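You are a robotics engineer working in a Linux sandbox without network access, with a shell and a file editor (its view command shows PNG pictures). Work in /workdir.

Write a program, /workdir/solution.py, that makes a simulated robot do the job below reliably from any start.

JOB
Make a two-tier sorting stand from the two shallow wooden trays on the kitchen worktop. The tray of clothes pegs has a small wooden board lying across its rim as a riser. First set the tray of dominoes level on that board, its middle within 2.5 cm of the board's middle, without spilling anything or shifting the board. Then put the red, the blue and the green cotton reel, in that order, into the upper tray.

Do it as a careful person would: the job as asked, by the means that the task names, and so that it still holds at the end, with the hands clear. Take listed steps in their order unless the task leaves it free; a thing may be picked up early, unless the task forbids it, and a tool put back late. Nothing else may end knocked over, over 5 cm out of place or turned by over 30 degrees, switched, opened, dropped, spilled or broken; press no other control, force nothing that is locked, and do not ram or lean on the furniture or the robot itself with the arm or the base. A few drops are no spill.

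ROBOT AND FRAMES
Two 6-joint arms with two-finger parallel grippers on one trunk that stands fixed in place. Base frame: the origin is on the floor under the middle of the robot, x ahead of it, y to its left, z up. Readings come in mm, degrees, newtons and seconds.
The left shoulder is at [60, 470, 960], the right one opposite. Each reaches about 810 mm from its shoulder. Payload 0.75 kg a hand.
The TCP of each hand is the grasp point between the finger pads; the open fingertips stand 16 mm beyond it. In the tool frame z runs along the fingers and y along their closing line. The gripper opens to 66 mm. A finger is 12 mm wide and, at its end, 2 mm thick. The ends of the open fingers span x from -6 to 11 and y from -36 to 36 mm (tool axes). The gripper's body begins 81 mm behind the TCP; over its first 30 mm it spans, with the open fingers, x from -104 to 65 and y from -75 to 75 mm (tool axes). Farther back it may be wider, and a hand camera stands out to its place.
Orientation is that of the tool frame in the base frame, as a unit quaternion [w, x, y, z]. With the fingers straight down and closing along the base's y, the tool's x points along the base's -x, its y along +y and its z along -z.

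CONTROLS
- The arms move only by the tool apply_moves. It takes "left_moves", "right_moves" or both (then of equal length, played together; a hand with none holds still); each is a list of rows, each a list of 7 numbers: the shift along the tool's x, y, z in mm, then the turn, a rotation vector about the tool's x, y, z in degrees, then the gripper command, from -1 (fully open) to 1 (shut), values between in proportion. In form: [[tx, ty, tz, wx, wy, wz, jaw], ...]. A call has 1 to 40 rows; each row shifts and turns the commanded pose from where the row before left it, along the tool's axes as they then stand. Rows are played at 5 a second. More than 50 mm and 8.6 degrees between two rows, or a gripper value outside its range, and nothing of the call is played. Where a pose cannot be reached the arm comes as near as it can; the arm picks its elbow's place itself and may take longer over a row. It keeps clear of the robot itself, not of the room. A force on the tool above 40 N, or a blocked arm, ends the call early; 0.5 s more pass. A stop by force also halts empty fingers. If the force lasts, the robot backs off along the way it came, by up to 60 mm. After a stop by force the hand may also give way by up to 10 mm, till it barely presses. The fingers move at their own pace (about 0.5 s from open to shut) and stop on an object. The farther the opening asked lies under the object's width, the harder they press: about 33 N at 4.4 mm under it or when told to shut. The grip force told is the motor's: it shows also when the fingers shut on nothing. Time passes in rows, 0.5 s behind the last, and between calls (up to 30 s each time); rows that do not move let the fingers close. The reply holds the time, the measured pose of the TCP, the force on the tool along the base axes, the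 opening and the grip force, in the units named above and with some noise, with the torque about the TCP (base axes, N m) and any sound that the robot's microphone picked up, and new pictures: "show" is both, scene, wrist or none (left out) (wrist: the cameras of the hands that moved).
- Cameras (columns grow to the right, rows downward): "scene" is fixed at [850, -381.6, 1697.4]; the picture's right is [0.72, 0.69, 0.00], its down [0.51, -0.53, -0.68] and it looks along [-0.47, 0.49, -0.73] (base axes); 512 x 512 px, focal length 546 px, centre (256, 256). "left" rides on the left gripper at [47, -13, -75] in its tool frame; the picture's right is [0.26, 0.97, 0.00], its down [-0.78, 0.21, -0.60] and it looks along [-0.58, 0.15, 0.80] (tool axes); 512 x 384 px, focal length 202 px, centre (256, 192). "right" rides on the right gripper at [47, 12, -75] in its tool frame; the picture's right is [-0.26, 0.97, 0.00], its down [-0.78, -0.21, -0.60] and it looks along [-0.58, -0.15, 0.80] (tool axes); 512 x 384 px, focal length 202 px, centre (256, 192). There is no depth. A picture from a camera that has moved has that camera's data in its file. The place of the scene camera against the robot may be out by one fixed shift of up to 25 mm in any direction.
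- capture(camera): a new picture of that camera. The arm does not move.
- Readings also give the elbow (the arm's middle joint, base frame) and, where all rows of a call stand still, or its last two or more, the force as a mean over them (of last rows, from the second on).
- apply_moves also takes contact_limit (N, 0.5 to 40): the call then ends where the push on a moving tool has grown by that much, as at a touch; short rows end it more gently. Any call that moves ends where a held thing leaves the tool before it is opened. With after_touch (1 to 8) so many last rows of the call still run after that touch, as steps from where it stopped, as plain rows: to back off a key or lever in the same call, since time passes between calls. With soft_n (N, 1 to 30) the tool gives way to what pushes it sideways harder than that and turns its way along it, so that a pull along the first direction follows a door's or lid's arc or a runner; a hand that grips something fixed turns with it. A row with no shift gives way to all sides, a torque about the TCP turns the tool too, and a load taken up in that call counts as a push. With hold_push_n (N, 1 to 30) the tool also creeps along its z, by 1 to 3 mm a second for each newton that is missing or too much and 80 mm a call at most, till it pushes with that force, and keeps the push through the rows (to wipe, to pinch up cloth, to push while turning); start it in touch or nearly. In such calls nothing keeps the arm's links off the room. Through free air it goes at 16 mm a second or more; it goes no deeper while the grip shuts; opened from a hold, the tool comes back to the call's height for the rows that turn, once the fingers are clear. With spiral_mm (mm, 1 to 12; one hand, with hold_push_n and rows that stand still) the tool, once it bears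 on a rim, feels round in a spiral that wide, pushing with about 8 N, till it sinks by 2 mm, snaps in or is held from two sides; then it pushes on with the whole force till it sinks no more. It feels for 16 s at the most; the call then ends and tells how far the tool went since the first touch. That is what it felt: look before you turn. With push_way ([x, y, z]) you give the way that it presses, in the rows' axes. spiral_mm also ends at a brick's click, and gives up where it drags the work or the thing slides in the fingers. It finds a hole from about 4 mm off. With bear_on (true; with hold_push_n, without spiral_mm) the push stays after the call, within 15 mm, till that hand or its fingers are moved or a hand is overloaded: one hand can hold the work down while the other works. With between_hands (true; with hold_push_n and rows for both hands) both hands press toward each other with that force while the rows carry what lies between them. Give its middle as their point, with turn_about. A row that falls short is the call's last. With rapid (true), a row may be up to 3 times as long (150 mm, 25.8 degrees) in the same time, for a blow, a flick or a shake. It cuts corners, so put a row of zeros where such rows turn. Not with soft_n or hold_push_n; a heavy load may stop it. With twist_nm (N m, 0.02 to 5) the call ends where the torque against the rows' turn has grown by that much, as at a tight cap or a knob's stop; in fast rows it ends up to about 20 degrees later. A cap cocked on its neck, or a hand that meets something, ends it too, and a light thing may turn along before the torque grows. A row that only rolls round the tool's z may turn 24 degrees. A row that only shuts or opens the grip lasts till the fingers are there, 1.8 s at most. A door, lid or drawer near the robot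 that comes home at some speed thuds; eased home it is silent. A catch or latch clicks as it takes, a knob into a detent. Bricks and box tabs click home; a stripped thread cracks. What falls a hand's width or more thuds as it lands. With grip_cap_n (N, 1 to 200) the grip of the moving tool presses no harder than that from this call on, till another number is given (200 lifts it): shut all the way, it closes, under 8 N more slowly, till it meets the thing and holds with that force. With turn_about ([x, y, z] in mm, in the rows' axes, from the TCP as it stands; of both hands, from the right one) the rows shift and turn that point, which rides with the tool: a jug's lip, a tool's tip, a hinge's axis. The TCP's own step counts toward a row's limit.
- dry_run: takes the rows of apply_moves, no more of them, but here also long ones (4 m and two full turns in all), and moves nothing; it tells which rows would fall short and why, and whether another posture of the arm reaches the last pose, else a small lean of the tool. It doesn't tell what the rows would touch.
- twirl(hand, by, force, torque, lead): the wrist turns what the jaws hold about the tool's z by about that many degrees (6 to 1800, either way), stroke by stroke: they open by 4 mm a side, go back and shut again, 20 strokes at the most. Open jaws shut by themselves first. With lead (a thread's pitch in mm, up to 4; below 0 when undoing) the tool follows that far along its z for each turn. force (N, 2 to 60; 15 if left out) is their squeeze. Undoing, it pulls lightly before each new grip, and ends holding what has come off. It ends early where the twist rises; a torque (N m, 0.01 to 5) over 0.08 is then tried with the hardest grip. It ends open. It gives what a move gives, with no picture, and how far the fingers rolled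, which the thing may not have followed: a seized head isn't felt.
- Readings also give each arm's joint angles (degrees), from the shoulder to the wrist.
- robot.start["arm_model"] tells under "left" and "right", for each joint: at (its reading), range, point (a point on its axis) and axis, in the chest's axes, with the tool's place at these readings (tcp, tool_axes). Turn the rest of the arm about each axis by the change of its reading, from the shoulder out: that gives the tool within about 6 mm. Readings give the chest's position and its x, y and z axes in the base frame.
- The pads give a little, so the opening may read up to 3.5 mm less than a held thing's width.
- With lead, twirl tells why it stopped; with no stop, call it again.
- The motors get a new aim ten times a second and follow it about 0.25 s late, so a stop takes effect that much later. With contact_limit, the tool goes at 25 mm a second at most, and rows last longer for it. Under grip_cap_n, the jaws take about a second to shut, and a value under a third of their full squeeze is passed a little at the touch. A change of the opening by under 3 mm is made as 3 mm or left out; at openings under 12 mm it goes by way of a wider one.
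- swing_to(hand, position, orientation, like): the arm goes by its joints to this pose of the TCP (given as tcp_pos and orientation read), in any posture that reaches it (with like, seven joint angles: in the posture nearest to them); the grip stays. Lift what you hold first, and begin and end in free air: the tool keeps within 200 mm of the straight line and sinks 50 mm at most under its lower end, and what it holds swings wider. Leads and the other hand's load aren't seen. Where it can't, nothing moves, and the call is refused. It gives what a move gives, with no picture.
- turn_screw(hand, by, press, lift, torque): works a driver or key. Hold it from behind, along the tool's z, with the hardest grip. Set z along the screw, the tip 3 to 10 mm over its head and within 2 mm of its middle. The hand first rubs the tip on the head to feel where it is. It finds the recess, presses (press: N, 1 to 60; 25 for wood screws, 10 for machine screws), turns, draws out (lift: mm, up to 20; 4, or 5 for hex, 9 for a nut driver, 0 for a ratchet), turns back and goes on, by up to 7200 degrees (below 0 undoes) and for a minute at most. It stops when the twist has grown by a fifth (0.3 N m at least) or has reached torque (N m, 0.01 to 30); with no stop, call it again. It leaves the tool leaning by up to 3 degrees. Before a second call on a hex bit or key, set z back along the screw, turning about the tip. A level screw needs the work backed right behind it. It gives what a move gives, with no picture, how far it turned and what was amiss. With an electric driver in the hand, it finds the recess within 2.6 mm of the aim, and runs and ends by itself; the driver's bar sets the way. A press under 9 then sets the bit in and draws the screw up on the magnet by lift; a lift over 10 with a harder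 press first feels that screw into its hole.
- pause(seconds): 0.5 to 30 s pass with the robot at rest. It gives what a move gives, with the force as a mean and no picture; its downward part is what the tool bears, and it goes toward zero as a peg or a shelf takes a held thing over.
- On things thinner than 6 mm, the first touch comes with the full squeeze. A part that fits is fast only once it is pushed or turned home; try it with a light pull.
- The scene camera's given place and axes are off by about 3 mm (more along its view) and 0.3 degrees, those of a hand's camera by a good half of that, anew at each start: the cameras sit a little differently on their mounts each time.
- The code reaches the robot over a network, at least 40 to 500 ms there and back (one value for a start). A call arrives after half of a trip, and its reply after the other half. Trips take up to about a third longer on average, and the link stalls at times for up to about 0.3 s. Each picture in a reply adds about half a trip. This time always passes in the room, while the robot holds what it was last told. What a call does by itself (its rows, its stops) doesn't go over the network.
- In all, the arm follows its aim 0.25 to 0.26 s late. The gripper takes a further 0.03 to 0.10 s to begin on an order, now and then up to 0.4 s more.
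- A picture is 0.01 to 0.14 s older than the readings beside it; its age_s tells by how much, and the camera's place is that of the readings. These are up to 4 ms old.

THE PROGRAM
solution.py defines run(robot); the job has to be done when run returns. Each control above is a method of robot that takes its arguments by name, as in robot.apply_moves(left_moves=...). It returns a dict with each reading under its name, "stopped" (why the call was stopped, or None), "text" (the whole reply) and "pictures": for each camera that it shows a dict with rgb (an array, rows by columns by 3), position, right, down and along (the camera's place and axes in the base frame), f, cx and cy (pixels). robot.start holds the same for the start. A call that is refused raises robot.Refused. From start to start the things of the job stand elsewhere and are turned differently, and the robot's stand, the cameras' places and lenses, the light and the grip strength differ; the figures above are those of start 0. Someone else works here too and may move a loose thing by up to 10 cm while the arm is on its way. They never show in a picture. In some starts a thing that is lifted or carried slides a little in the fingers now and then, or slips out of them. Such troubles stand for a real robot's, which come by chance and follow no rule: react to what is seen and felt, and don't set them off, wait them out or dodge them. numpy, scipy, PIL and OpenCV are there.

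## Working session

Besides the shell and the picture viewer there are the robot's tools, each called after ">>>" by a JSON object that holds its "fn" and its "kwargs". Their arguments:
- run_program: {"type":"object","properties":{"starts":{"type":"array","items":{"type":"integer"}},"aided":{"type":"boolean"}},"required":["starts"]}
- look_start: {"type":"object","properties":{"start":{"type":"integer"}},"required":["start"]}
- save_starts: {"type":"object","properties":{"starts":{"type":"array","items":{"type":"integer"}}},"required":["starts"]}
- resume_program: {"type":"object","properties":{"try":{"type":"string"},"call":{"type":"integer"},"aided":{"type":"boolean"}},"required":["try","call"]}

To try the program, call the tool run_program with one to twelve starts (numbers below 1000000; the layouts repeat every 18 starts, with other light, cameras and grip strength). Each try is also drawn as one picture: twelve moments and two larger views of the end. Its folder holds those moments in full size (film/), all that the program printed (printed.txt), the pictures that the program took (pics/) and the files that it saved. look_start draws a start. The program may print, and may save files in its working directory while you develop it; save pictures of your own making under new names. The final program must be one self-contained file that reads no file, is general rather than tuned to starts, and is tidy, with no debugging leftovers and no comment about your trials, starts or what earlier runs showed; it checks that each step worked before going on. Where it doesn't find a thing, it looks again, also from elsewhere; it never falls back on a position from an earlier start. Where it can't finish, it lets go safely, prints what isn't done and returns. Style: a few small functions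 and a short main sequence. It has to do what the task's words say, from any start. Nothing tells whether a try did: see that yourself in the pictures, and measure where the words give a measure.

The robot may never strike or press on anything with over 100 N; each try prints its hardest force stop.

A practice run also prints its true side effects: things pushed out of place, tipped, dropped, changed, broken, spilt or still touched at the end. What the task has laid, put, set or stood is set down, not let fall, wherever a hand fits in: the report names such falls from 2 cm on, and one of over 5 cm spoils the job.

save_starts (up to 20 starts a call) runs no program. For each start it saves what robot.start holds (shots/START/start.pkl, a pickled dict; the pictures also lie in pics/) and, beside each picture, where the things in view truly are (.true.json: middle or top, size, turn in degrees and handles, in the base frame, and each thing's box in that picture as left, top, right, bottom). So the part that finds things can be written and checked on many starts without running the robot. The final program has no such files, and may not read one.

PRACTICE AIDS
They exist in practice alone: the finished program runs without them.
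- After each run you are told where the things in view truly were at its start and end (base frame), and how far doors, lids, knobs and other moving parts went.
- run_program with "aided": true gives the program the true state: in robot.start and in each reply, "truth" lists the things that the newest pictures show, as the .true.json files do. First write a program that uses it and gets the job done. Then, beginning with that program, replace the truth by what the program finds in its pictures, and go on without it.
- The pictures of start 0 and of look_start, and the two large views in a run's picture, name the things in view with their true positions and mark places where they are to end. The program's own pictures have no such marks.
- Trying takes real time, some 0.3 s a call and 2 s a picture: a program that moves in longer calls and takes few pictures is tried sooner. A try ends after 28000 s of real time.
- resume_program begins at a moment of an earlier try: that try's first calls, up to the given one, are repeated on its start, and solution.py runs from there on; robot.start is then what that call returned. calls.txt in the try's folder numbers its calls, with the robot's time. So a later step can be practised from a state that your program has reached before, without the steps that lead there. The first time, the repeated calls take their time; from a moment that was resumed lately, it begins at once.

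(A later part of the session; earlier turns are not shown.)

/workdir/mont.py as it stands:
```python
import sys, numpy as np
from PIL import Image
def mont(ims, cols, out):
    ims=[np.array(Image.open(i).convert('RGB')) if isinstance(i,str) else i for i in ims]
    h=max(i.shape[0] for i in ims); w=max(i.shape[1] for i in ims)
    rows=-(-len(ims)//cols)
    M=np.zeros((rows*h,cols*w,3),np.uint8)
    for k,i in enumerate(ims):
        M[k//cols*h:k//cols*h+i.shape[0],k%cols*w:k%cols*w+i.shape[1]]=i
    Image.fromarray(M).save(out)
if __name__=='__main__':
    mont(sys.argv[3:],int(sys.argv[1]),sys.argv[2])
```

```bash
cd /workdir; cat src/a_geometry.py src/b_vision.py src/c_reels.py
```

```text
"""Sets the tray of dominoes on the riser board, then puts the red, blue and green reel into it.

The trays are found by fitting their outlines to the pictures, the reels by their colour and shape. The left hand
carries the tray by a wall, the right hand the reels. Each step is checked by sight and tried again if need be.
"""
import itertools

import cv2
import numpy as np
from scipy.optimize import minimize
from scipy.spatial.transform import Rotation

# Lengths are in mm and angles in degrees. A pose is a 4 x 4 matrix; the origin of a thing is the middle of its foot.
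WORKTOP = 905.0
TRAY = np.array([240.0, 200.0, 60.0])
PEG_TRAY = np.array([260.0, 200.0, 60.0])
BOARD = np.array([140.0, 220.0, 16.0])
BEVEL = np.array([2.0, 2.0, 1.0])
WALL, FLOOR, DOMINO = 7.0, 5.0, 8.0
REEL_RADIUS, REEL_HEIGHT = 15.0, 38.0
UP = np.array([0.0, 0.0, 1.0])


# ---------------------------------------------------------------- geometry

def turn(x=0.0, y=0.0, z=0.0):
    return Rotation.from_rotvec([x, y, z], degrees=True).as_matrix()


def turn_of(axes):
    return Rotation.from_matrix(axes).as_rotvec(degrees=True)


def pose(place=(0, 0, 0), axes=np.eye(3)):
    result = np.eye(4)
    result[:3, :3], result[:3, 3] = axes, place
    return result


def moved(frame, shift=(0, 0, 0), rotation=(0, 0, 0)):
    """The pose shifted along the base axes and turned about its own origin."""
    return pose(frame[:3, 3] + shift, turn(*rotation) @ frame[:3, :3])


def carry(frame, points):
    return np.asarray(points) @ frame[:3, :3].T + frame[:3, 3]


def distance(one, other):
    """The level distance between two poses."""
    return np.linalg.norm(one[:2, 3] - other[:2, 3])


def yaw_of(frame):
    return np.degrees(np.arctan2(frame[1, 0], frame[0, 0]))


def tilt_of(frame):
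    return np.degrees(np.arccos(np.clip(frame[2, 2], -1, 1)))


def levelled(frame):
    return pose(frame[:3, 3], turn(z=yaw_of(frame)))


def unit(vectors):
    return vectors / (np.linalg.norm(vectors, axis=-1, keepdims=True) + 1e-9)


def grid(*axes):
    return np.array(list(itertools.product(*axes)), float)


def slab(size, foot=0.0):
    return [np.array([[-size[0] / 2, -size[1] / 2, foot], [size[0] / 2, size[1] / 2, foot + size[2]]])]


def tray_boxes(size):
    x, y, z = size[0] / 2, size[1] / 2, size[2]
    walls = [[[-x, -y, 0], [WALL - x, y, z]], [[x - WALL, -y, 0], [x, y, z]],
             [[-x, -y, 0], [x, WALL - y, z]], [[-x, y - WALL, 0], [x, y, z]]]
    return [np.array(wall) for wall in walls] + slab([size[0], size[1], FLOOR])


def edge_points(box, rings=(0, 1), posts=True, spacing=6.0):
    """Points along the edges of a box, each with the direction of its edge."""
    points = []
    for axis in range(3 if posts else 2):
        ticks = [[box[0][i], box[1][i]] for i in range(3)]
        ticks[2] = [box[k][2] for k in rings]
        ticks[axis] = np.arange(box[0][axis] + 8, box[1][axis] - 7, spacing)
        points += [[*point, *np.eye(3)[axis]] for point in grid(*ticks)]
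    return np.array(points)


def tray_shape(size):
    inner = slab(size - [2 * WALL, 2 * WALL, 0])[0]
    return tray_boxes(size), np.vstack([edge_points(slab(size)[0]), edge_points(inner, rings=(1,), posts=False)])


def base_shape():
    """The peg tray with the board on it. The board's edges are rounded off."""
    boxes, edges = tray_shape(PEG_TRAY)
    board = slab(BOARD - BEVEL, PEG_TRAY[2])
    return boxes + board, np.vstack([edges, edge_points(board[0], rings=(1,), posts=False)])


# A shape is a list of solid boxes and an array of edge points.
TRAY_SHAPE = tray_shape(TRAY)
BASE_SHAPE = base_shape()
RISER_TOP = PEG_TRAY[2] + BOARD[2]


def first_hits(bodies, eye, rays):
    """How far each ray runs before it meets one of the (shape, pose) bodies, and whether it lands on a top face."""
    depth, on_top = np.full(len(rays), np.inf), np.zeros(len(rays), bool)
    for (boxes, _), frame in bodies:
        start, way = (eye - frame[:3, 3]) @ frame[:3, :3], rays @ frame[:3, :3] + 1e-12
        for box in boxes:
            low, high = (box[0] - start) / way, (box[1] - start) / way
            enter = np.minimum(low, high)
            near = enter.max(1)
            hit = (near > 0) & (near < np.maximum(low, high).min(1)) & (near < depth)
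            depth[hit], on_top[hit] = near[hit], (enter.argmax(1) == 2)[hit] & (box[1][2] - box[0][2] > FLOOR + 1)
    return depth, on_top


# ---------------------------------------------------------------- pictures

WOOD_HUE = 50.0
# How far a pose may be out, as x, y, z and the turns about them: in the scene camera and in that of a hand.
FIRM, LOOSE = (30, 30, 10, 0.3, 0.3, 10), (40, 40, 40, 12, 12, 12)


class View:
    """A picture with its camera."""

    def __init__(self, picture, correction=np.eye(4)):
        self.eye = carry(correction, picture['position'])
        self.axes = correction[:3, :3] @ np.array([picture['right'], picture['down'], picture['along']]).T
        self.focal = picture['f']
        self.centre = np.array([picture['cx'], picture['cy']]) - 0.5
        self.rgb = np.asarray(picture['rgb'], np.float32)
        self.logs = np.log(cv2.GaussianBlur(self.rgb, (0, 0), 0.7) + 12)
        self.yellow = self.rgb @ np.float32([1, 1, -2])
        self.wood = self.hue_map(WOOD_HUE, 0.6)

    def hue_map(self, hue, spread):
        """How surely each pixel has that hue, an angle in the plane of log(red / green) and log(green / blue)."""
        chroma = self.logs[..., :2] - self.logs[..., 1:]
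        pale = (self.logs.mean(2) > 4.5) & (np.linalg.norm(chroma, axis=2) < 0.22)
        if pale.sum() > 1000:
            chroma = chroma - np.median(chroma[pale], 0) * 0.7
        local = chroma @ turn(z=hue)[:2, :2].astype(np.float32)
        return np.clip((local[..., 0] - abs(local[..., 1]) / spread - 0.03) / 0.08, 0, 1) * (self.rgb.max(2) > 30)

    def project(self, points):
        local = (points - self.eye) @ self.axes
        return self.centre + self.focal * local[..., :2] / np.maximum(local[..., 2:], 1.0)

    def rays(self, pixels):
        flat = (pixels - self.centre) / self.focal
        return unit(np.concatenate([flat, np.ones_like(flat[..., :1])], -1) @ self.axes.T)

    def inside(self, pixels, margin=3):
        return np.all((pixels > margin) & (pixels < np.array(self.rgb.shape[1::-1]) - 1 - margin), -1)

    def scale(self, point):
        """Pixels per mm at that point."""
        return self.focal / np.linalg.norm(point - self.eye)


def sample(image, pixels):
    flat = np.ascontiguousarray(pixels, np.float32).reshape(-1, pixels.shape[-2], 2)
    parts = [cv2.remap(image, flat[i:i + 30000], None, cv2.INTER_LINEAR, borderMode=cv2.BORDER_REPLICATE)
             for i in range(0, len(flat), 30000)]
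    return np.concatenate(parts).reshape(pixels.shape[:-1] + image.shape[2:])


def visible_edges(view, shape, frame, others):
    """The edge points that the camera sees, and for each the way in the picture in which the wood gets paler."""
    points = carry(frame, shape[1][:, :3])
    pixels = view.project(points)
    along = unit(view.project(points + shape[1][:, 3:] @ frame[:3, :3].T) - pixels)
    across = along[:, ::-1] * [1, -1]
    far = np.linalg.norm(points - view.eye, axis=1)
    step = across * (view.focal / far)[:, None] * 0.6
    rank, nearest = [], np.inf
    for side in (1, -1):
        depth, on_top = first_hits([(shape, frame), *others], view.eye, view.rays(pixels + side * step))
        rank.append(np.isfinite(depth) + on_top * 1.0)
        nearest = np.minimum(nearest, depth)
    sign = np.sign(rank[0] - rank[1])
    keep = (sign != 0) & (abs(nearest - far) < 5) & view.inside(pixels)
    return shape[1][keep, :3], (across * sign[:, None])[keep]


def edge_offsets(view, pixels, normals, reach):
    """For each point the offset along its normal of the best edge within reach, and that edge's strength."""
    steps = np.arange(-reach - 1.5, reach + 1.6, 0.5)
    line = pixels[:, None] + steps[:, None] * normals[:, None]
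    beside = (normals[:, ::-1] * [1, -1])[:, None]
    colours = np.mean([sample(view.rgb, line + k * beside) for k in (-1, 0, 1)], 0)
    change = colours[:, 4:] - colours[:, :-4]
    rise = change @ [1, 1, -2]
    strength = np.where(rise > 0, np.sqrt(abs(rise) * np.linalg.norm(change, axis=2)), 0)
    steps = steps[2:-2]
    peak = (strength[:, 1:-1] >= strength[:, :-2]) & (strength[:, 1:-1] > strength[:, 2:])
    merit = np.sqrt(strength[:, 1:-1]) * peak * np.exp(-0.5 * (steps[1:-1] / reach) ** 2)
    best, rows = merit.argmax(1) + 1, np.arange(len(pixels))
    before, at, after = (strength[rows, best + k] for k in (-1, 0, 1))
    fraction = np.clip(0.5 * (before - after) / (before - 2 * at + after - 1e-6), -0.5, 0.5)
    return steps[best] + 0.5 * fraction, at * (merit.max(1) > 0)


def refine(view, shape, guess, others, slack):
    """Draws the guess onto the picture's edges. Gives the pose, and the share and number of edge points that fit."""
    frame, total = guess, np.zeros(6)
    for reach in (8, 6, 4, 3, 2, 2):
        points, normals = visible_edges(view, shape, frame, others)
        if len(points) < 20:
            return guess, 0.0, 0
        reach = max(2, round(reach * view.scale(frame[:3, 3])))
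        pixels = view.project(carry(frame, points))
        offsets, strength = edge_offsets(view, pixels, normals, reach)
        slopes = np.array([((view.project(carry(moved(frame, d[:3], d[3:]), points)) - pixels) * normals).sum(1) / 0.1
                           for d in np.eye(6) * 0.1]).T
        step, prior = np.zeros(6), np.diag(16 / np.square(slack))
        for _ in range(5):
            weight = np.minimum(strength / 25, 1) / (1 + ((offsets - slopes @ step) / (0.25 * reach)) ** 2)
            step = np.linalg.solve(slopes.T * weight @ slopes + prior, slopes.T @ (weight * offsets) - prior @ total)
        frame, total = moved(frame, step[:3], step[3:]), total + step
    fitting = (abs(offsets - slopes @ step) < 1) & (strength > 5)
    unhidden = sample(view.rgb, pixels + 1.5 * normals).max(1) > 65
    return frame, (fitting & unhidden).sum() / max(unhidden.sum(), 1), int((fitting & unhidden).sum())


def candidates(view, shape, guess, others, span, yaws):
    """Scored shifts and turns of the guess at which the shape's edges are edges of wood in the picture, best first."""
    blur = 2 * view.scale(guess[:3, 3])
    yellow, wood = (cv2.GaussianBlur(image, (0, 0), blur) for image in (view.yellow, view.wood))
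    ticks = np.arange(-(span // 6), span // 6 + 1) * 6.0
    shifts, found = grid(ticks, ticks, [0]), []
    for yaw in yaws:
        frame = moved(guess, rotation=(0, 0, yaw))
        points, normals = (part[::3] for part in visible_edges(view, shape, frame, others))
        if len(points) < 10:
            continue
        pixels = view.project(carry(frame, points) + shifts[:, None])
        inner, outer = pixels + 1.6 * blur * normals, pixels - 1.6 * blur * normals
        rise = np.clip((sample(yellow, inner) - sample(yellow, outer)) / 15, -0.5, 1)
        evidence = ((rise + 0.5) * sample(wood, inner) - 0.5) * view.inside(pixels)
        score = evidence.sum(1).reshape(len(ticks), -1) / (len(points) + 10)
        peaks = np.flatnonzero(score >= cv2.dilate(score, np.ones((3, 3))))
        found += [(score.flat[i], moved(frame, shifts[i])) for i in peaks[np.argsort(-score.flat[peaks])[:4]]]
    return sorted(found, key=lambda item: -item[0])


def merit_of(fit):
    return fit[1] ** 2 * fit[2]


def best_fit(fits):
    return max(fits, key=merit_of, default=(None, 0.0, 0))


def locate(view, shape, guess, others=(), span=20, yaws=(0,), slack=FIRM):
    """The best fit of the shape near the guess."""
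    starts = candidates(view, shape, guess, others, span, yaws)[:4]
    return best_fit([refine(view, shape, start, others, slack) for _, start in starts])


def search(view, shape, others=(), slack=FIRM):
    """The best fit of the shape anywhere on the worktop within the arms' reach."""
    found = []
    for x, y in grid([350, 550], range(-200, 601, 200)):
        found += candidates(view, shape, pose([x, y, WORKTOP]), (), 102, range(-84, 91, 6))
    starts = []
    for _, start in sorted(found, key=lambda item: -item[0]):
        if (len(starts) < 8 and all(distance(start, other) > 180 for _, other in others)
                and all(distance(start, other) > 25 or abs(yaw_of(start) - yaw_of(other)) > 15 for other in starts)):
            starts.append(start)
    return best_fit([locate(view, shape, start, others, 24, (-6, -3, 0, 3, 6), slack) for start in starts])



# ---------------------------------------------------------------- reels in pictures

HUES = {'red': 0.0, 'blue': -108.0, 'green': 136.0}
SURE, LIKELY = 0.45, 0.2
# A reel's origin is its middle, and its z is its axis. It stands, or lies in one of twelve directions.
REEL_RESTS = [pose(REEL_HEIGHT / 2 * UP)] + [pose(14 * UP, turn(z=yaw) @ turn(y=90)) for yaw in range(0, 180, 15)]


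def circle(count):
    angles = np.arange(count) * 2 * np.pi / count
    return np.stack([np.cos(angles), np.sin(angles)], 1)


def reel_maps(view, colour):
    """Where the picture shows that thread and wood, and how light it is. Green varies most with what it mirrors."""
    return view.hue_map(HUES[colour], 1.1 if colour == 'green' else 0.8), view.wood, view.logs.mean(2)


def reel_axes(view, middles, axis):
    """For a reel at each place: the way to the camera, its axis, and the ways to its front and side as seen."""
    sight = unit(view.eye - middles)
    axis = np.sign(sight @ axis)[:, None] * axis
    side = unit(np.cross(axis, sight))
    return sight, axis, np.cross(side, axis), side


def reel_scores(view, maps, middles, axis):
    """How well a reel with that axis matches at each place: darker thread of its colour between wooden flanges."""
    def look(image, *parts):
        points = middles[:, None] + sum(way[:, None] * np.atleast_2d(amount)[..., None] for way, amount in parts)
        return sample(image, view.project(points))

    thread_map, wood_map, light = maps
    sight, axis, front, side = reel_axes(view, middles, axis)
    upward = np.cross(sight, side)
    round_, along = grid([-0.7, 0, 0.7], [-11, -4, 3]).T
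    body = (front, 13 * np.cos(round_)), (side, 13 * np.sin(round_)), (axis, along)
    disc = (side, 9 * circle(6)[:, 0]), (front, 9 * circle(6)[:, 1]), (axis, 17)
    far_flange = (front, 14.5 * np.cos(round_[::3])), (side, 14.5 * np.sin(round_[::3])), (axis, -17)
    beside = (side, np.tile([-18, 18], 3)), (axis, np.repeat([-11, -4, 3], 2))
    squash = 15 * (axis * sight).sum(1, keepdims=True) + 2 * (front * sight).sum(1, keepdims=True)
    inner, outer = (look(view.yellow, (side, wide * circle(12)[:, 0]), (upward, high * circle(12)[:, 1]), (axis, 17))
                    for wide, high in ((12, np.maximum(squash - 3, 0)), (19, squash + 4)))
    lying = abs(axis[:, 2]) < 0.7  # then its flanges are in shade, and its colour has to match all the better
    bright = look(light, *disc).mean(1, keepdims=True) + 0.12 * lying[:, None]
    thread, spill = ((look(thread_map, *part) * np.clip((bright - look(light, *part)) / 0.25, 0, 1)).mean(1)
                     for part in (body, beside))
    outline = np.clip((inner - outer) / 40, 0, 1).mean(1)
    thread *= np.where(lying, 0.9 * look(thread_map, *body).mean(1) ** 2, 1)
    return (thread * (1 - 0.8 * spill) * look(wood_map, *disc).mean(1) * outline
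            * (0.6 + 0.4 * look(wood_map, *far_flange).mean(1)))


def spot_reel(view, colour, around, span, hiding=()):
    """The likeliest pose of the reel within span of a point on the surface that bears it, and how well it matches."""
    maps, ticks = reel_maps(view, colour), np.arange(-span, span + 1, 3.0)
    feet, near_thread = around + grid(ticks, ticks, [0]), cv2.dilate(maps[0], np.ones((5, 5)))
    sights = feet + 25 * UP - view.eye
    feet = feet[first_hits(hiding, view.eye, unit(sights))[0] > np.linalg.norm(sights, axis=1)]
    best = (None, 0.0)
    for rest in REEL_RESTS if len(feet) else ():
        _, axis, front, _ = reel_axes(view, feet + rest[:3, 3], rest[:3, 2])
        facing = view.project(feet + rest[:3, 3] + 12 * front - 6 * axis)
        likely = feet[view.inside(facing) & (sample(near_thread, facing[:, None])[:, 0] > 0.3)]
        scores = reel_scores(view, maps, likely + rest[:3, 3], rest[:3, 2]) if len(likely) else np.zeros(1)
        if scores.max() > best[1]:
            near = np.linalg.norm(likely - likely[scores.argmax()], axis=1) < 8
            best = moved(rest, np.average(likely[near], 0, (scores[near] / scores.max()) ** 6)), scores.max()
    return best


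def reel_slide(view, colour, reel):
    """How far below that pose the reel hangs in the fingers."""
    shifts = grid([-3, 0, 3], [-3, 0, 3], range(-26, 7, 2))
    scores = reel_scores(view, reel_maps(view, colour), reel[:3, 3] + shifts, reel[:3, 2])
    trace('slide', colour, '%.2f' % scores.max(), np.average(shifts, 0, scores ** 6 + 1e-12))
    return -np.average(shifts[:, 2], 0, scores ** 6) if scores.max() > LIKELY else 0.0
```

```bash
cd /workdir; cat src/d_arm.py src/f_place.py src/z_main.py
```

```text
# ---------------------------------------------------------------- arms

DOWN = np.diag([-1.0, 1.0, -1.0])
WIDE = 66.0
SHOULDERS = {'left': np.array([60.0, 470.0, 960.0]), 'right': np.array([60.0, -470.0, 960.0])}
WRIST_BACK, WRIST_REACH = 200.0, 595.0
TRAVEL_HEIGHT = WORKTOP + RISER_TOP + TRAY[2] + 75


def leaning(heading, lean):
    """Tool axes with the fingers down, but leaning toward that heading, and closing across it."""
    return turn(z=heading) @ turn(y=-lean) @ DOWN


def drawn_back(frame, length):
    return frame @ pose([0, 0, -length])


class Arm:
    """One arm. Its moves are steered by its readings, and its readings are put right by what its camera sees."""

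    def __init__(self, robot, side):
        self.robot, self.side, self.outward = robot, side, np.sign(SHOULDERS[side][1])
        self.offset, self.skew = np.zeros(3), np.eye(3)
        self.width = WIDE
        self.note(robot.start)
        self.aim = self.read

    def note(self, reply):
        w, x, y, z = reply[self.side + '_orientation']
        self.read = pose(reply[self.side + '_tcp_pos'], Rotation.from_quat([x, y, z, w]).as_matrix())
        self.opening = reply[self.side + '_opening']
        self.squeeze = reply[self.side + '_finger_force']
        self.joints = reply[self.side + '_joint angles']
        self.stopped = reply['stopped']

    @property
    def tool(self):
        return moved(self.read, self.offset) @ pose(axes=self.skew)

    def is_truly_at(self, tool):
        self.offset, self.skew = tool[:3, 3] - self.read[:3, 3], self.read[:3, :3].T @ tool[:3, :3]

    def from_shoulder(self, point):
        return point - self.offset - SHOULDERS[self.side]

    def heading_to(self, point):
        way = self.from_shoulder(point)
        return np.degrees(np.arctan2(way[1], way[0]))

    def stretch(self, goal):
        return np.linalg.norm(self.from_shoulder(carry(goal, [0, 0, -WRIST_BACK]))) - WRIST_REACH

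    def within_reach(self, goal):
        """The pose drawn toward the shoulder, at its height, till the arm can get there."""
        while self.stretch(goal) > 0:
            goal = moved(goal, -5 * unit(self.from_shoulder(carry(goal, [0, 0, -WRIST_BACK])) * [1, 1, 0]))
        return goal

    def raised(self, frame):
        return self.within_reach(moved(frame, max(0, TRAVEL_HEIGHT + self.offset[2] - frame[2, 3]) * UP))

    def view(self):
        return View(self.robot.capture(camera=self.side)['pictures'][self.side], self.tool @ np.linalg.inv(self.read))

    def align(self, shape, frame, others):
        """Finds the true pose of the hand from how its camera sees a thing of known pose."""
        view, tcp = self.view(), self.tool[:3, 3]
        fits = []
        for span, tilt in itertools.product((35, 75), ([0, 0], [3, 0], [-3, 0], [0, 3], [0, -3])):
            guess = pose(tcp, turn(*tilt)) @ moved(frame, -tcp)
            fits.append(locate(view, shape, guess, others, span, (-6, -3, 0, 3, 6), LOOSE))
            if fits[-1][1] > 0.9 and fits[-1][2] > 100:
                break
        seen, share, count = best_fit(fits)
        if share < 0.7 or count < 70:
            return False
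        self.is_truly_at(frame @ np.linalg.inv(seen) @ self.tool)
        trace('align', self.side, '%.2f' % share, count, len(fits), 'offset', self.offset, 'skew', turn_of(self.skew))
        return True

    def play(self, rows, **options):
        jaw = 1 - 2 * self.width / WIDE
        rows = [[*map(float, row), float(jaw)] for row in rows]
        self.note(self.robot.apply_moves(**{self.side + '_moves': rows}, **options))

    def fingers(self, width):
        self.width = width
        self.play(np.zeros((3, 6)))

    def glide(self, shift, rotation=(0, 0, 0), speed=150, **options):
        """Shifts and turns the commanded pose in base axes, easing in and out. False where it was stopped."""
        count = int(np.clip(np.ceil(5 * max(np.linalg.norm(shift), 6 * np.linalg.norm(rotation)) / speed), 2, 39))
        shares = np.linspace(0, 1, count + 1)
        eased = shares ** 2 * (3 - 2 * shares)
        path = [moved(self.aim, np.multiply(shift, share), np.multiply(rotation, share)) for share in eased]
        steps = [np.linalg.inv(a) @ b for a, b in zip(path, path[1:])]
        self.play([[*step[:3, 3], *turn_of(step[:3, :3])] for step in steps], **options)
        self.aim = pose(self.read[:3, 3], path[-1][:3, :3]) if self.stopped else path[-1]
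        return not self.stopped

    def miss(self, goal):
        return goal[:3, 3] - self.tool[:3, 3], turn_of(goal[:3, :3] @ self.tool[:3, :3].T)

    def is_at(self, goal, within):
        shift, rotation = self.miss(goal)
        return np.linalg.norm(shift) < within and np.linalg.norm(rotation) < 5

    def go(self, goal, within=8.0, **options):
        """Goes to the pose and makes up for what the soft joints leave of the way. False where it was stopped."""
        for _ in range(3):
            if not self.glide(*self.miss(goal), **options):
                return False
            if self.is_at(goal, within):
                break
        return True

    def land(self, goal, speed):
        """Comes down in stages, as the joints' friction makes the hand overshoot, and never rises again."""
        for share in (0.4, 0.7, 1, 1, 1):
            shift, rotation = self.miss(goal)
            if shift[2] > (-8 if self.stopped else -2):
                break
            self.glide(shift * [1, 1, share if shift[2] < -10 else 1], rotation, speed)

    def travel(self, goal, within=8.0):
        """Goes up, across above the stand, and down to the pose."""
        stages = (self.raised(self.tool), 20), (self.raised(goal), 15), (goal, within)
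        return all(self.is_at(stage, near) or self.go(stage, near) for stage, near in stages)

    def let_go(self, width):
        self.fingers(width)
        self.go(self.within_reach(moved(drawn_back(self.tool, 65), 25 * UP)), 20, speed=80)

    def lookout(self, point, heading, leans=(10, 20, 30, 40)):
        """A pose from which the hand's camera has a whole tray at that point in view above the fingers."""
        poses = [pose(point, leaning(heading, lean)) @ pose([85, 40 * self.outward, -215]) for lean in leans]
        return self.within_reach(next((frame for frame in poses if self.stretch(frame) < 0), poses[-1]))

    def park(self):
        """Takes the hand up and out of the scene camera's way."""
        goal = pose(SHOULDERS[self.side] + [200, 95 * self.outward, 210], DOWN)
        if np.linalg.norm(goal[:3, 3] - self.read[:3, 3]) < 30:
            return
        if self.tool[2, 3] < TRAVEL_HEIGHT - 15:
            self.go(self.raised(self.tool), 15)
        try:
            self.note(self.robot.swing_to(hand=self.side, position=goal[:3, 3].tolist(), orientation=[0, 0, 1, 0],
                                          like=self.joints))
            self.aim = self.read if self.stopped else goal
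        except self.robot.Refused:
            self.go(moved(goal, self.offset), 20)


# ---------------------------------------------------------------- room for the hand

REEL_SHAPE = (slab([28, 28, REEL_HEIGHT], -REEL_HEIGHT / 2), None)
ABOVE_MIDDLE = 10 * UP


def is_standing(reel):
    return abs(reel[2, 2]) > 0.7


def opening_for(reel):
    return 48.0 if is_standing(reel) else 58.0


def hand_points(width):
    """Points on the outside of the right hand, in tool axes: fingers, rail, front bracket and camera."""
    fingers = [[x, side * (width / 2 + y), z]
               for z, front, back, thick in ((16, -6, 11, 3), (0, -9, 13, 8), (-18, -13, 16, 14), (-36, -17, 20, 20),
                                             (-55, -22, 25, 26))
               for x in (front, back) for y in (0, thick) for side in (-1, 1)]
    return np.vstack([fingers, grid([-35, 0, 35], range(-75, 76, 15), [-81, -111]),
                      grid([-60, -85, -110], [-33, 0, 33], [-95, -130]), grid([40, 53], [0, 12, 25], [-70]),
                      grid([65], [0, 12, 25], [-80])])


def clearance(grip, hand, boxes):
    """The least distance between the points of the hand and the (box, pose) pairs, on its way in along its fingers."""
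    points = carry(grip, np.vstack([hand - [0, 0, back] for back in (0, 12, 25, 45, 70)]))
    least = np.inf
    for box, frame in boxes:
        local = (points - frame[:3, 3]) @ frame[:3, :3]
        outside = np.maximum(box[0] - local, local - box[1])
        least = min(least, (np.linalg.norm(np.maximum(outside, 0), axis=1) + np.minimum(outside.max(1), 0)).min())
    return least


def obstacles(scene, colour):
    """The solid parts of the stand, other than its floors, and the other reels."""
    bodies = scene.stand() + [(REEL_SHAPE, reel) for name, reel in scene.reels.items() if name != colour]
    return [(box, frame) for (boxes, _), frame in bodies for box in boxes if box[1][2] - box[0][2] > FLOOR]


def hover_over(grip):
    return drawn_back(moved(grip, 50 * UP), 15)


def best_grip(scene, colour, points, lean, reel=None):
    """The most room round the hand at one of these points, and that grip. One aslant on a lying reel is tight."""
    arm, boxes, hand = scene.right, obstacles(scene, colour), hand_points(opening_for(scene.reels[colour]))
    options = []
    for point, swerve in itertools.product(points, range(-30, 61, 10)):
        grip = pose(point, leaning(arm.heading_to(point) + swerve, lean))
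        askew = 0 if reel is None else abs(reel[:3, 2] @ grip[:3, 1])
        if max(arm.stretch(grip), arm.stretch(drawn_back(grip, 75))) < 0:
            room = min(clearance(grip, hand, boxes), 4 if 0.3 < askew < 0.95 else 14)
            strain = max(arm.stretch(hover_over(grip)) + 15, 0)
            far = np.linalg.norm(arm.from_shoulder(point))
            options.append((room - 0.02 * abs(swerve) + 0.02 * far - 0.1 * strain, room, grip))
    return max(options, key=lambda option: option[0], default=(0, -np.inf, None))[1:]


def tray_spots(scene, colour):
    """Free places for the TCP with the reel set down on the dominoes, in the part of the tray that the board bears."""
    height = FLOOR + DOMINO + REEL_RESTS[0 if is_standing(scene.reels[colour]) else 1][2, 3]
    spots = carry(scene.tray, grid(range(-54, 37, 18), range(-54, 55, 18), [height])) + ABOVE_MIDDLE
    return [spot for spot in spots
            if all(distance(pose(spot), reel) > 45 for name, reel in scene.reels.items() if name != colour)]


def leans_for(arm, point):
    """Leans of the hand, the first of them the least with which it comfortably reaches the point."""
    reaching = [lean for lean in range(25, 41, 5) if arm.stretch(pose(point, leaning(arm.heading_to(point), lean))) < 0]
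    return sorted(range(15, 46, 5), key=lambda lean: abs(lean - min(reaching, default=40) - 1))


def plan_grip(scene, colour):
    """A grip on the reel whose lean also serves for setting it into the tray, or None if there is none."""
    reel, best = scene.reels[colour], (2, None)
    for lean in leans_for(scene.right, scene.tray[:3, 3] + 45 * UP):
        room, grip = best_grip(scene, colour, [reel[:3, 3] + ABOVE_MIDDLE], lean, reel)
        if room > best[0]:
            room = min(room, best_grip(scene, colour, tray_spots(scene, colour), lean)[0])
        if room > best[0]:
            best = room, grip
        if best[0] >= 12:
            break
    trace('plan', colour, '%.0f' % best[0])
    return best[1]


# ---------------------------------------------------------------- the reels

def is_in_tray(scene, reel):
    place = carry(np.linalg.inv(scene.tray), reel[:3, 3])
    return bool(np.all(abs(place[:2]) < TRAY[:2] / 2 - WALL - 8) and 0 < place[2] < TRAY[2])


def reel_in_tray(scene, view, colour):
    reel, score = spot_reel(view, colour, scene.tray[:3, 3] + (FLOOR + DOMINO) * UP, 108)
    trace('in tray?', colour, None if reel is None else reel[:3, 3] - scene.tray[:3, 3], '%.2f' % score)
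    return (reel, score) if score > 0 and is_in_tray(scene, reel) else (None, 0.0)


def reel_on_worktop(scene, view, colour):
    reel, score = spot_reel(view, colour, scene.base[:3, 3] + [30, -220, 0], 270, scene.stand())
    trace('on worktop?', colour, None if reel is None else reel[:3, 3], '%.2f' % score)
    return reel, score


def views_of_reels(scene, with_scene_camera):
    """Pictures to look for reels in: from the scene camera, and then from the right hand at several places."""
    arm = scene.right
    if with_scene_camera:
        arm.park()
        yield scene.view()
    arm.width = WIDE
    for shift in ([0, -200, 0], [-50, -330, 0], [120, -260, 0], [0, 0, RISER_TOP + 30]):
        point = scene.base[:3, 3] + shift
        arm.travel(arm.lookout(point, arm.heading_to(point), (20, 30, 40)), 20)
        yield arm.view()


def find_reel(scene, colour, with_scene_camera):
    """Looks for the reel on the worktop and in the tray till it is sure of it, and keeps the best sighting."""
    best = None, LIKELY
    for view in views_of_reels(scene, with_scene_camera):
        sightings = best, reel_on_worktop(scene, view, colour), reel_in_tray(scene, view, colour)
        best = max(sightings, key=lambda sighting: sighting[1])
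        if best[1] > SURE:
            break
    if best[0] is not None:
        scene.reels[colour] = best[0]
    return best[0] is not None


def note_reels(scene, view):
    """Takes note of the reels that this picture shows on the worktop, where they are new or have been moved."""
    for colour in HUES:
        last = scene.reels.get(colour)
        if last is None or not is_in_tray(scene, last):
            reel, score = reel_on_worktop(scene, view, colour)
            if score > LIKELY and last is None or score > SURE and distance(reel, last) > 25:
                scene.reels[colour] = reel


def correct_grip(scene, colour, grip):
    """The grip put right by a look from the hand, or None if the reel is gone from there or another is in the way."""
    view, last = scene.right.view(), scene.reels[colour]
    reel, score = spot_reel(view, colour, np.array([*last[:2, 3], scene.base[2, 3]]), 130, scene.stand())
    trace('close', colour, None if reel is None else (reel - last)[:3, 3], '%.2f' % score, '' if reel is None or is_standing(reel) else 'lying')
    if score < LIKELY or score < SURE and distance(reel, last) > 25:
        del scene.reels[colour]
        return None
    if distance(reel, last) > 25 or abs(reel[:3, 2] @ last[:3, 2]) < 0.9:
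        scene.reels[colour] = reel
        return None
    note_reels(scene, view)
    return moved(grip, (reel - last)[:3, 3])


def take_reel(scene, colour):
    """Closes in on the reel by sight and grips it."""
    arm, planned = scene.right, plan_grip(scene, colour)
    arm.width = opening = opening_for(scene.reels[colour])
    if planned is None or not arm.travel(drawn_back(planned, 75), 8):
        del scene.reels[colour]
        return False
    for back, speed in ((38, 60), (0, 40)):
        grip = correct_grip(scene, colour, planned)
        if grip is None or not arm.go(drawn_back(grip, back), 3, speed=speed):
            break
    else:
        arm.fingers(0)
        if holds_reel(arm):
            return True
    arm.let_go(opening)
    return False


def holds_reel(arm):
    return arm.width == 0 and 18 < arm.opening < 42


def domino_support(view, points):
    """For each point, level with the dominoes' faces, the share of a reel's foot that they would bear there."""
    foot = np.vstack([radius * circle(12) for radius in (6, 11, 14)]) @ np.eye(2, 3)
    pixels = view.project(points[:, None] + foot)
    light = sample(cv2.morphologyEx(view.rgb[..., 2], cv2.MORPH_CLOSE, np.ones((13, 13))), pixels)
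    low, high = np.percentile(light, [5, 95])
    return (np.clip((light - low) / (high - low + 1) * 3 - 1, 0, 1) * view.inside(pixels)).mean(1)


def lower_reel(scene, colour, put, hold):
    """Sets the held reel down from its hover over that place, on a domino near by and allowing for any slide."""
    arm, boxes, hand = scene.right, obstacles(scene, colour), hand_points(opening_for(scene.reels[colour]))
    view, shifts = arm.view(), grid(range(-18, 19, 3), range(-18, 19, 3), [0])
    support = domino_support(view, [*put[:2, 3], scene.tray[2, 3] + FLOOR + DOMINO] + shifts)
    cramp = [max(14 - clearance(moved(put, shift), hand, boxes), 0) + max(arm.stretch(moved(put, shift)) + 15, 0) / 2
             for shift in shifts]
    shift = shifts[np.argmax(support - 0.0004 * (shifts ** 2).sum(1) - 0.03 * np.array(cramp))]
    trace('domino', shift, '%.2f' % support[np.all(shifts == shift, 1)][0], 'cramp %.0f' % np.array(cramp)[np.all(shifts == shift, 1)][0])
    put = moved(put, shift + reel_slide(view, colour, arm.tool @ hold) * UP)
    arm.land(moved(put, -2 * UP), 35)


def way_clear(scene, reel):
    """The level shift after which a reel close by the stand can be lifted past the board's end."""
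    place, half = carry(np.linalg.inv(scene.base), reel[:3, 3])[:2], np.maximum(PEG_TRAY, BOARD)[:2] / 2
    outside = place - np.clip(place, 20 - half, half - 20)
    return scene.base[:3, :2] @ unit(outside) * max(REEL_RADIUS + 45 - np.linalg.norm(outside), 0)


def put_reel(scene, colour):
    """Sets the held reel into the upper tray or, if the hand can't get there, back on the worktop."""
    arm, reel = scene.right, scene.reels[colour]
    hold = np.linalg.inv(arm.tool) @ pose(arm.tool[:3, 3] - ABOVE_MIDDLE, reel[:3, :3])
    taken = moved(arm.tool, way_clear(scene, reel))
    if distance(taken, arm.tool) > 3:
        arm.go(moved(taken, 12 * UP), 6, speed=50)
    scene.follow()
    _, put = best_grip(scene, colour, tray_spots(scene, colour), 180 - tilt_of(taken))
    trace('put', None if put is None else put[:3, 3] - scene.tray[:3, 3])
    arrived = put is not None and any(arm.travel(hover_over(put), 8) for _ in range(3) if holds_reel(arm))
    if arrived and holds_reel(arm):
        lower_reel(scene, colour, put, hold)
    elif holds_reel(arm):
        arm.travel(moved(taken, 25 * UP))
        arm.land(taken, 25)
    was_held, scene.reels[colour] = holds_reel(arm), arm.tool @ hold
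    arm.let_go(opening_for(reel))
    seen, score = reel_in_tray(scene, arm.view(), colour)
    if score > LIKELY:
        scene.reels[colour] = seen
    elif not find_reel(scene, colour, True) and not was_held:
        del scene.reels[colour]


def move_reel(scene, colour):
    for attempt in range(8):
        if colour in scene.reels or find_reel(scene, colour, attempt % 3 != 2):
            if is_in_tray(scene, scene.reels[colour]):
                return True
            if take_reel(scene, colour):
                put_reel(scene, colour)
    return False


def ready_right_hand(scene):
    """Finds the true pose of the right hand from a look at the upper tray."""
    arm, middle = scene.right, scene.tray[:3, 3] + 30 * UP
    arm.offset = scene.left.offset
    return any(arm.travel(arm.lookout(middle, arm.heading_to(middle) + swerve), 15)
               and arm.align(TRAY_SHAPE, scene.tray, [(BASE_SHAPE, scene.base)]) for swerve in (0, 20, -20))


# ---------------------------------------------------------------- the job

def do_job(scene, undone):
    """Takes the steps in their order, and strikes each off the list once it is seen to be done."""
    if not stack_trays(scene):
        return
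    undone.pop(0)
    note_reels(scene, scene.view())
    ready_right_hand(scene)
    for colour in HUES:
        if not move_reel(scene, colour):
            return
        undone.pop(0)
    scene.park()
    if not stack_trays(scene):
        undone.append('the domino tray no longer stands on the middle of the board')


def stand_down(scene):
    """Sets down whatever a hand still holds, and takes both hands clear."""
    for arm in (scene.left, scene.right):
        if arm.width == 0:
            arm.glide((WORKTOP - arm.tool[2, 3]) * UP, speed=25, contact_limit=15)
            arm.let_go(WIDE)
        arm.park()


def run(robot):
    scene = Scene(robot)
    undone = ['the domino tray is not on the board']
    undone += [f'the {colour} reel is not in the upper tray' for colour in HUES]
    try:
        do_job(scene, undone)
    except robot.Refused as refusal:
        print('The robot refused a move:', refusal)
    stand_down(scene)
    print('Not done: ' + '; '.join(undone) if undone else 'Done.')
```

```bash
cd /workdir; cat src/e_tray.py
```

```text
# ---------------------------------------------------------------- the scene

def trusted(fit, least=0.6):
    frame, share, count = fit
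    trace('   fit %.2f %d' % (share, count))
    return frame if share > least and count > 60 else None


def refind(view, shape, last, others, lead=0):
    """The fit at the last known pose, unless that is in doubt and one somewhere around it is better by that lead."""
    slack = (40, 40, 1.5, 0.3, 0.3, 20)
    fit = refine(view, shape, last, others, slack)
    if fit[1] > 0.85 and fit[2] > 120:
        return fit
    other = locate(view, shape, last, others, 120, range(-40, 41, 5), slack)
    return other if merit_of(other) > merit_of(fit) + lead else fit


class Scene:
    """The arms, and where the things were last seen. All poses are as the scene camera places them."""

    def __init__(self, robot):
        self.robot = robot
        self.left, self.right = Arm(robot, 'left'), Arm(robot, 'right')
        self.base = self.tray = None
        self.reels = {}

    def view(self):
        return View(self.robot.capture(camera='scene')['pictures']['scene'])

    def park(self):
        self.left.park()
        self.right.park()

    def find(self, shape, others, parked):
        """Finds a tray in the picture with the arms parked. Failing that, the hands' cameras tell where to look."""
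        frame = trusted(search(parked, shape, others))
        for arm, y in ((self.left, 300), (self.right, -30), (self.left, 100)):
            if frame is not None:
                break
            point = np.array([400, y, WORKTOP + 120])
            arm.travel(arm.lookout(point, arm.heading_to(point)), 20)
            hint = search(arm.view(), shape, others, LOOSE)[0]
            if hint is not None:
                guess = pose([*hint[:2, 3], WORKTOP], turn(z=yaw_of(hint)))
                frame = trusted(best_fit(locate(view, shape, guess, others, 60, range(-12, 13, 4))
                                         for view in (parked, self.view())))
            arm.park()
        return frame

    def survey(self):
        """Looks for both trays afresh."""
        self.park()
        view = self.view()
        base = self.find(BASE_SHAPE, [], view)
        tray = None if base is None else self.find(TRAY_SHAPE, [(BASE_SHAPE, base)], view)
        if tray is not None:
            self.base, self.tray = base, tray
        return tray is not None

    def follow(self):
        """Looks where the standing trays are now. False if the domino tray isn't seen near its last place."""
        view, apart = self.view(), distance(self.tray, self.base)
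        heights = [RISER_TOP] * int(apart < PEG_TRAY[1]) + [0] * int(apart > BOARD[0] / 2)
        guesses = [pose([*self.tray[:2, 3], self.base[2, 3] + height], turn(z=yaw_of(self.tray))) for height in heights]
        tray = trusted(best_fit(refind(view, TRAY_SHAPE, guess, [(BASE_SHAPE, self.base)]) for guess in guesses))
        self.tray = self.tray if tray is None else tray
        self.follow_base(view)
        return tray is not None

    def follow_base(self, view):
        """Under the upper tray so little shows of the peg tray that a wrong pose may fit about as well."""
        base = trusted(refind(view, BASE_SHAPE, self.base, [(TRAY_SHAPE, self.tray)], lead=60))
        self.base = self.base if base is None else base
        trace('follow base', None if base is None else base[:3, 3], 'tray', self.tray[:3, 3], turn_of(self.tray[:3, :3]))

    def stand(self):
        return [(BASE_SHAPE, self.base), (TRAY_SHAPE, self.tray)]

    def seat(self):
        """Where the domino tray is to stand: in the middle of the board and square to it."""
        quarters = round((yaw_of(self.tray) - yaw_of(self.base)) / 90)
        return pose(self.base[:3, 3] + RISER_TOP * UP, turn(z=yaw_of(self.base) + 90 * quarters))

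    def is_up(self):
        return self.tray[2, 3] > self.base[2, 3] + RISER_TOP / 2

    def is_stacked(self):
        return self.is_up() and distance(self.tray, self.seat()) < 20 and tilt_of(self.tray) < 3


# ---------------------------------------------------------------- the domino tray

LEFT_WALL, NEAR_WALL = 90, 180
RIM_DEPTH, SAFE_DEPTH, LIFT_DEPTH = 13.0, 17.0, 28.0  # of the TCP below the rim
WALL_OPENING, WALL_RELEASE, WALL_FIT = 58.0, 24.0, 13.0  # deep down, wide fingers would shove the dominoes
HEADROOM = 35.0
DROOP = 200.0  # degrees that the pinched tray hangs down, times the squeeze in N


def wall_grip(tray, facing):
    """The pinch on the middle of the wall that faces that way."""
    quarters = round((facing - yaw_of(tray)) / 90)
    out = TRAY[quarters % 2] / 2 - WALL / 2
    along, heading = (8, -90) if facing == LEFT_WALL else (0, 90)
    grip = pose([out, along, TRAY[2] - RIM_DEPTH], leaning(heading, 25))
    return levelled(tray) @ pose(axes=turn(z=90 * quarters)) @ grip


def holds_wall(arm):
    return arm.width == 0 and 2 < arm.opening < 14


def take_tray(scene, facing, depth):
    """Pinches a wall of the standing domino tray with the left hand. Backs off if the tray is moved meanwhile."""
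    def stays():
        return scene.follow() and distance(astride, wall_grip(scene.tray, facing)) < 8

    arm, astride = scene.left, wall_grip(scene.tray, facing)
    arm.width = WALL_OPENING
    aligned = scene.is_up() or (arm.travel(arm.lookout(scene.tray[:3, 3] + 30 * UP, 0), 15) and stays()
                                and arm.align(TRAY_SHAPE, scene.tray, [(BASE_SHAPE, scene.base)]))
    if not (aligned and arm.travel(drawn_back(astride, 60), 4) and stays()):
        return False
    if (arm.go(astride, 3, speed=50, contact_limit=20) or arm.is_at(astride, 8)) and stays():
        arm.fingers(WALL_FIT)
        arm.land(moved(astride, (RIM_DEPTH - depth) * UP), 25)
        arm.fingers(0)
        if holds_wall(arm):
            scene.follow()
            return True
    arm.let_go(max(arm.width, WALL_RELEASE))
    return False


def slide_tray(scene, shift):
    arm = scene.left
    hold = np.linalg.inv(arm.tool) @ scene.tray
    arm.go(moved(arm.tool, shift), 6, speed=50)
    scene.tray = moved(scene.tray, (arm.tool @ hold - scene.tray)[:3, 3] * [1, 1, 0])


def slide_clear(scene):
    """Slides the pinched tray sideways, if need be, so that it can be lifted past the board."""
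    corners = carry(np.linalg.inv(scene.base) @ scene.tray, grid(*slab(TRAY)[0].T))
    side = np.sign(corners[:, 1].mean())
    lack = 25 - ((side * corners[:, 1]).min() - BOARD[1] / 2)
    if lack > 4:
        slide_tray(scene, side * lack * scene.base[:3, 1])


def draw_forward(scene):
    """Slides the tray by its near wall till it is abreast of the peg tray, away from the tall things at the back."""
    if take_tray(scene, NEAR_WALL, RIM_DEPTH):
        slide_clear(scene)
        slide_tray(scene, [scene.base[0, 3] - scene.tray[0, 3], 0, 0])
        scene.left.let_go(WALL_OPENING)


def domino_shades(view):
    """The pattern of light and dark in a picture from the hand, and where the black fingers don't hide it."""
    clear = cv2.erode(cv2.dilate(view.rgb.max(2), np.ones((13, 13))), np.ones((25, 25))) > 60
    return cv2.GaussianBlur(view.logs[..., 2], (0, 0), 3), clear.astype(np.float32)


class Pinch:
    """The domino tray in the left hand. How it hangs there shows in where the hand's camera sees the dominoes."""

    def __init__(self, scene):
        self.scene, self.arm, self.camera = scene, scene.left, scene.left.view()
        self.home, self.first_tool = scene.tray, self.arm.tool
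        self.pivot = pose(carry(self.first_tool, [0, 0, 5]), self.home[:3, :3])
        self.points = carry(self.home, grid(range(-108, 109, 3), range(-87, 88, 3), [FLOOR + DOMINO]))
        sights = self.points - self.camera.eye
        depth, _ = first_hits([(TRAY_SHAPE, self.home)], self.camera.eye, unit(sights))
        self.points = self.points[depth > np.linalg.norm(sights, axis=1)]
        self.slip = np.zeros(6)
        self.shades, self.clear = self.seen(domino_shades(self.camera), self.slip)
        self.slip[3:] = unit(np.cross(UP, carry(np.linalg.inv(self.pivot), self.home[:3, 3])))
        self.slip *= DROOP / max(self.arm.squeeze, 15)

    def slipped(self, slip):
        return self.pivot @ pose(slip[:3], turn(*slip[3:])) @ np.linalg.inv(self.pivot)

    def seen(self, maps, slip):
        pixels = self.camera.project(carry(self.slipped(slip), self.points))
        return sample(maps[0], pixels), sample(maps[1], pixels) * self.camera.inside(pixels)

    @property
    def hold(self):
        return np.linalg.inv(self.first_tool) @ self.slipped(self.slip) @ self.home

    @property
    def depth(self):
        return TRAY[2] - np.linalg.inv(self.hold)[2, 3]

    def watch(self):
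        """Measures how far the tray has slid and sagged in the fingers."""
        def misfit(slip):
            shades, clear = self.seen(maps, slip)
            spread = np.cov(shades, self.shades, aweights=clear * self.clear + 1e-6)
            overlap = clear @ self.clear / (self.clear.sum() + 1)
            likeness = min(2 * overlap, 1) * spread[0, 1] / np.sqrt(spread[0, 0] * spread[1, 1] + 1e-12)
            return (slip[:3] @ across_wall) ** 2 / 200 - likeness

        maps, across_wall = domino_shades(self.arm.view()), self.first_tool[:3, 1] @ self.home[:3, :3]
        starts = [self.slip * [1, 1, 1, k, k, k] - slide * np.eye(6)[2] for slide in (0, 8, 16, 24) for k in (0.2, 1.2)]
        best = min((minimize(misfit, start, method='Nelder-Mead',
                             options={'initial_simplex': start + 3 * np.eye(7, 6), 'xatol': 0.2, 'fatol': 0.002})
                    for start in starts), key=lambda result: result.fun)
        if best.fun < -0.6:
            self.slip = best.x
        trace('watch %.2f' % -best.fun, best.x, 'depth %.0f' % self.depth)

    def bring(self, goal, within=6, speed=60):
        """Moves the tray to that pose and sees where it has got to. False if it fell short or was lost."""
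        arm, scene = self.arm, self.scene
        for _ in range(4):
            arm.glide(*arm.miss(goal @ np.linalg.inv(self.hold)), speed)
            scene.tray = arm.tool @ self.hold
            if not holds_wall(arm):
                return False
            self.watch()
            arrived = arm.is_at(goal @ np.linalg.inv(self.hold), within)
            if arrived:
                break
        view = scene.view()
        seen = trusted(locate(view, TRAY_SHAPE, arm.tool @ self.hold, [(BASE_SHAPE, scene.base)], 18, (-4, 0, 4),
                              (20, 20, 6, 6, 6, 10)), 0.5)
        if seen is not None:
            arm.is_truly_at(seen @ np.linalg.inv(self.hold))
        scene.tray = arm.tool @ self.hold
        scene.follow_base(view)
        return arrived

    def set_down(self, resting):
        """Lowers the tray to that pose, turning the hand back as the tray stops hanging in it."""
        arm, scene = self.arm, self.scene
        goal = resting @ np.linalg.inv(self.hold)
        arm.land(moved(goal, 10 * UP), 30)
        arm.land(moved(goal, -2 * UP, unit(np.cross(UP, goal[:3, 1])) * np.degrees(np.arcsin(goal[2, 1])) / 2), 20)
        scene.tray = resting


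def carry_to_seat(scene, pinch):
    """Lifts the tray, keeps it level and brings it just above the middle of the board. False if it has to go back."""
    home = levelled(pinch.home)
    for rise, speed in ((20, 30), (scene.seat()[2, 3] + HEADROOM - home[2, 3], 60)):
        if not pinch.bring(moved(home, rise * UP), speed=speed) or pinch.depth < SAFE_DEPTH:
            return False
    for _ in range(4):
        pinch.bring(moved(scene.seat(), HEADROOM * UP), 8)
        if not holds_wall(pinch.arm) or distance(scene.tray, scene.seat()) < 10 and tilt_of(scene.tray) < 4:
            break
    return holds_wall(pinch.arm) and distance(scene.tray, scene.seat()) < 20


def lift_onto_board(scene):
    arm = scene.left
    if not take_tray(scene, LEFT_WALL, LIFT_DEPTH):
        return
    if not scene.is_up():
        slide_clear(scene)
    pinch = Pinch(scene)
    if carry_to_seat(scene, pinch):
        pinch.set_down(scene.seat())
    elif holds_wall(arm):
        if distance(scene.tray, pinch.home) > 15:
            pinch.bring(pose([*pinch.home[:2, 3], scene.tray[2, 3]], pinch.home[:3, :3]))
        pinch.set_down(pinch.home)
    arm.let_go(WALL_RELEASE)
    arm.park()


def stack_trays(scene):
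    for _ in range(8):
        if not (scene.tray is not None and scene.follow() or scene.survey()):
            continue
        trace('placed', distance(scene.tray, scene.seat()))
        if scene.is_stacked():
            return True
        if not scene.is_up() and scene.tray[0, 3] > scene.base[0, 3] + 60:
            draw_forward(scene)
        else:
            lift_onto_board(scene)
    return False
```

```bash
cd /workdir; cat dev.py | head -60; python3 - <<'E'
from PIL import Image, ImageDraw
d='runs/027_start2018/pics/'
names=['075_right','081_right','084_right','088_scene','093_right','095_scene','098_right','101_right','105_scene','109_right']
W=Image.new('RGB',(4*480,3*360))
for i,n in enumerate(names):
    im=Image.open(d+n+'.png').convert('RGB')
    if 'scene' in n: im=im.crop((100,260,436,512))
    im=im.resize((480,360)); ImageDraw.Draw(im).text((5,5),n,fill=(255,255,0)); W.paste(im,((i%4)*480,(i//4)*360))
W.save('dbg/m2018.png')
E
```

```text
import pickle, json, glob, sys, time
import numpy as np, cv2
from mont import mont
for f in sorted(glob.glob('/workdir/src/[a-y]_*.py')):
    exec(compile(open(f).read(), f, 'exec'))
np.set_printoptions(precision=1, suppress=True, linewidth=200)
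def load_start(i):
    s=pickle.load(open(f'/workdir/shots/{i}/start.pkl','rb'))
    T={}
    for c in ['scene','left','right']:
        for t in json.load(open(f'/workdir/shots/{i}/pics/000_{c}.true.json'))['things']:
            T[(t['name'],tuple(t['centre']))]=t
    return s,list(T.values())
def true_poses(T):
    d=[t for t in T if t['name']=='domino box'][0]; b=[t for t in T if t['name']=='bare bread board'][0]
    return pose(np.array(d['centre'])-[0,0,30],turn(z=d['yaw']+90)), pose(np.array(b['centre'])-[0,0,68],turn(z=b['yaw']+90))
def draw(view, bodies, k=2, others=(), im=None):
    if im is None: im=cv2.resize(view.rgb.astype(np.uint8),None,fx=k,fy=k,interpolation=cv2.INTER_CUBIC)
    for j,(sh,fr) in enumerate(bodies):
        pts,nr=visible_edges(view,sh,fr,[b for i,b in enumerate(bodies) if i!=j]+list(others))
        if len(pts)==0: continue
        px=view.project(carry(fr,pts)); off,st=edge_offsets(view,px,nr,2)
        for p,o,s in zip(px,off,st):
            cv2.circle(im,tuple(np.round(((p+.5)*k-.5)*16).astype(int)),16,(0,255,0) if abs(o)<1 and s>5 else (255,0,0),-1,shift=4)
    return im
def load_pic(d,n,c):
    from PIL import Image
    p=json.load(open(f'{d}/pics/{n:03d}_{c}.json')); p['rgb']=np.array(Image.open(f'{d}/pics/{n:03d}_{c}.png').convert('RGB')); return p
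def load_run(d):
    """list of (n, name, kw, reply, picture or None)"""
    log=pickle.load(open(d+'/log.pkl','rb'))
    import os,re
    pics=sorted(f for f in os.listdir(d+'/pics') if f.endswith('.png') and not f.startswith('000'))
    out=[];k=0
    for n,name,kw,r in log:
        p=None
        if name=='capture':
            p=load_pic(d,int(pics[k][:3]),kw['camera']); k+=1
        out.append((n,name,kw,r,p))
    return out
def reading(r,side):
    w,x,y,z=r[side+'_orientation']
    return pose(r[side+'_tcp_pos'],Rotation.from_quat([x,y,z,w]).as_matrix())
```

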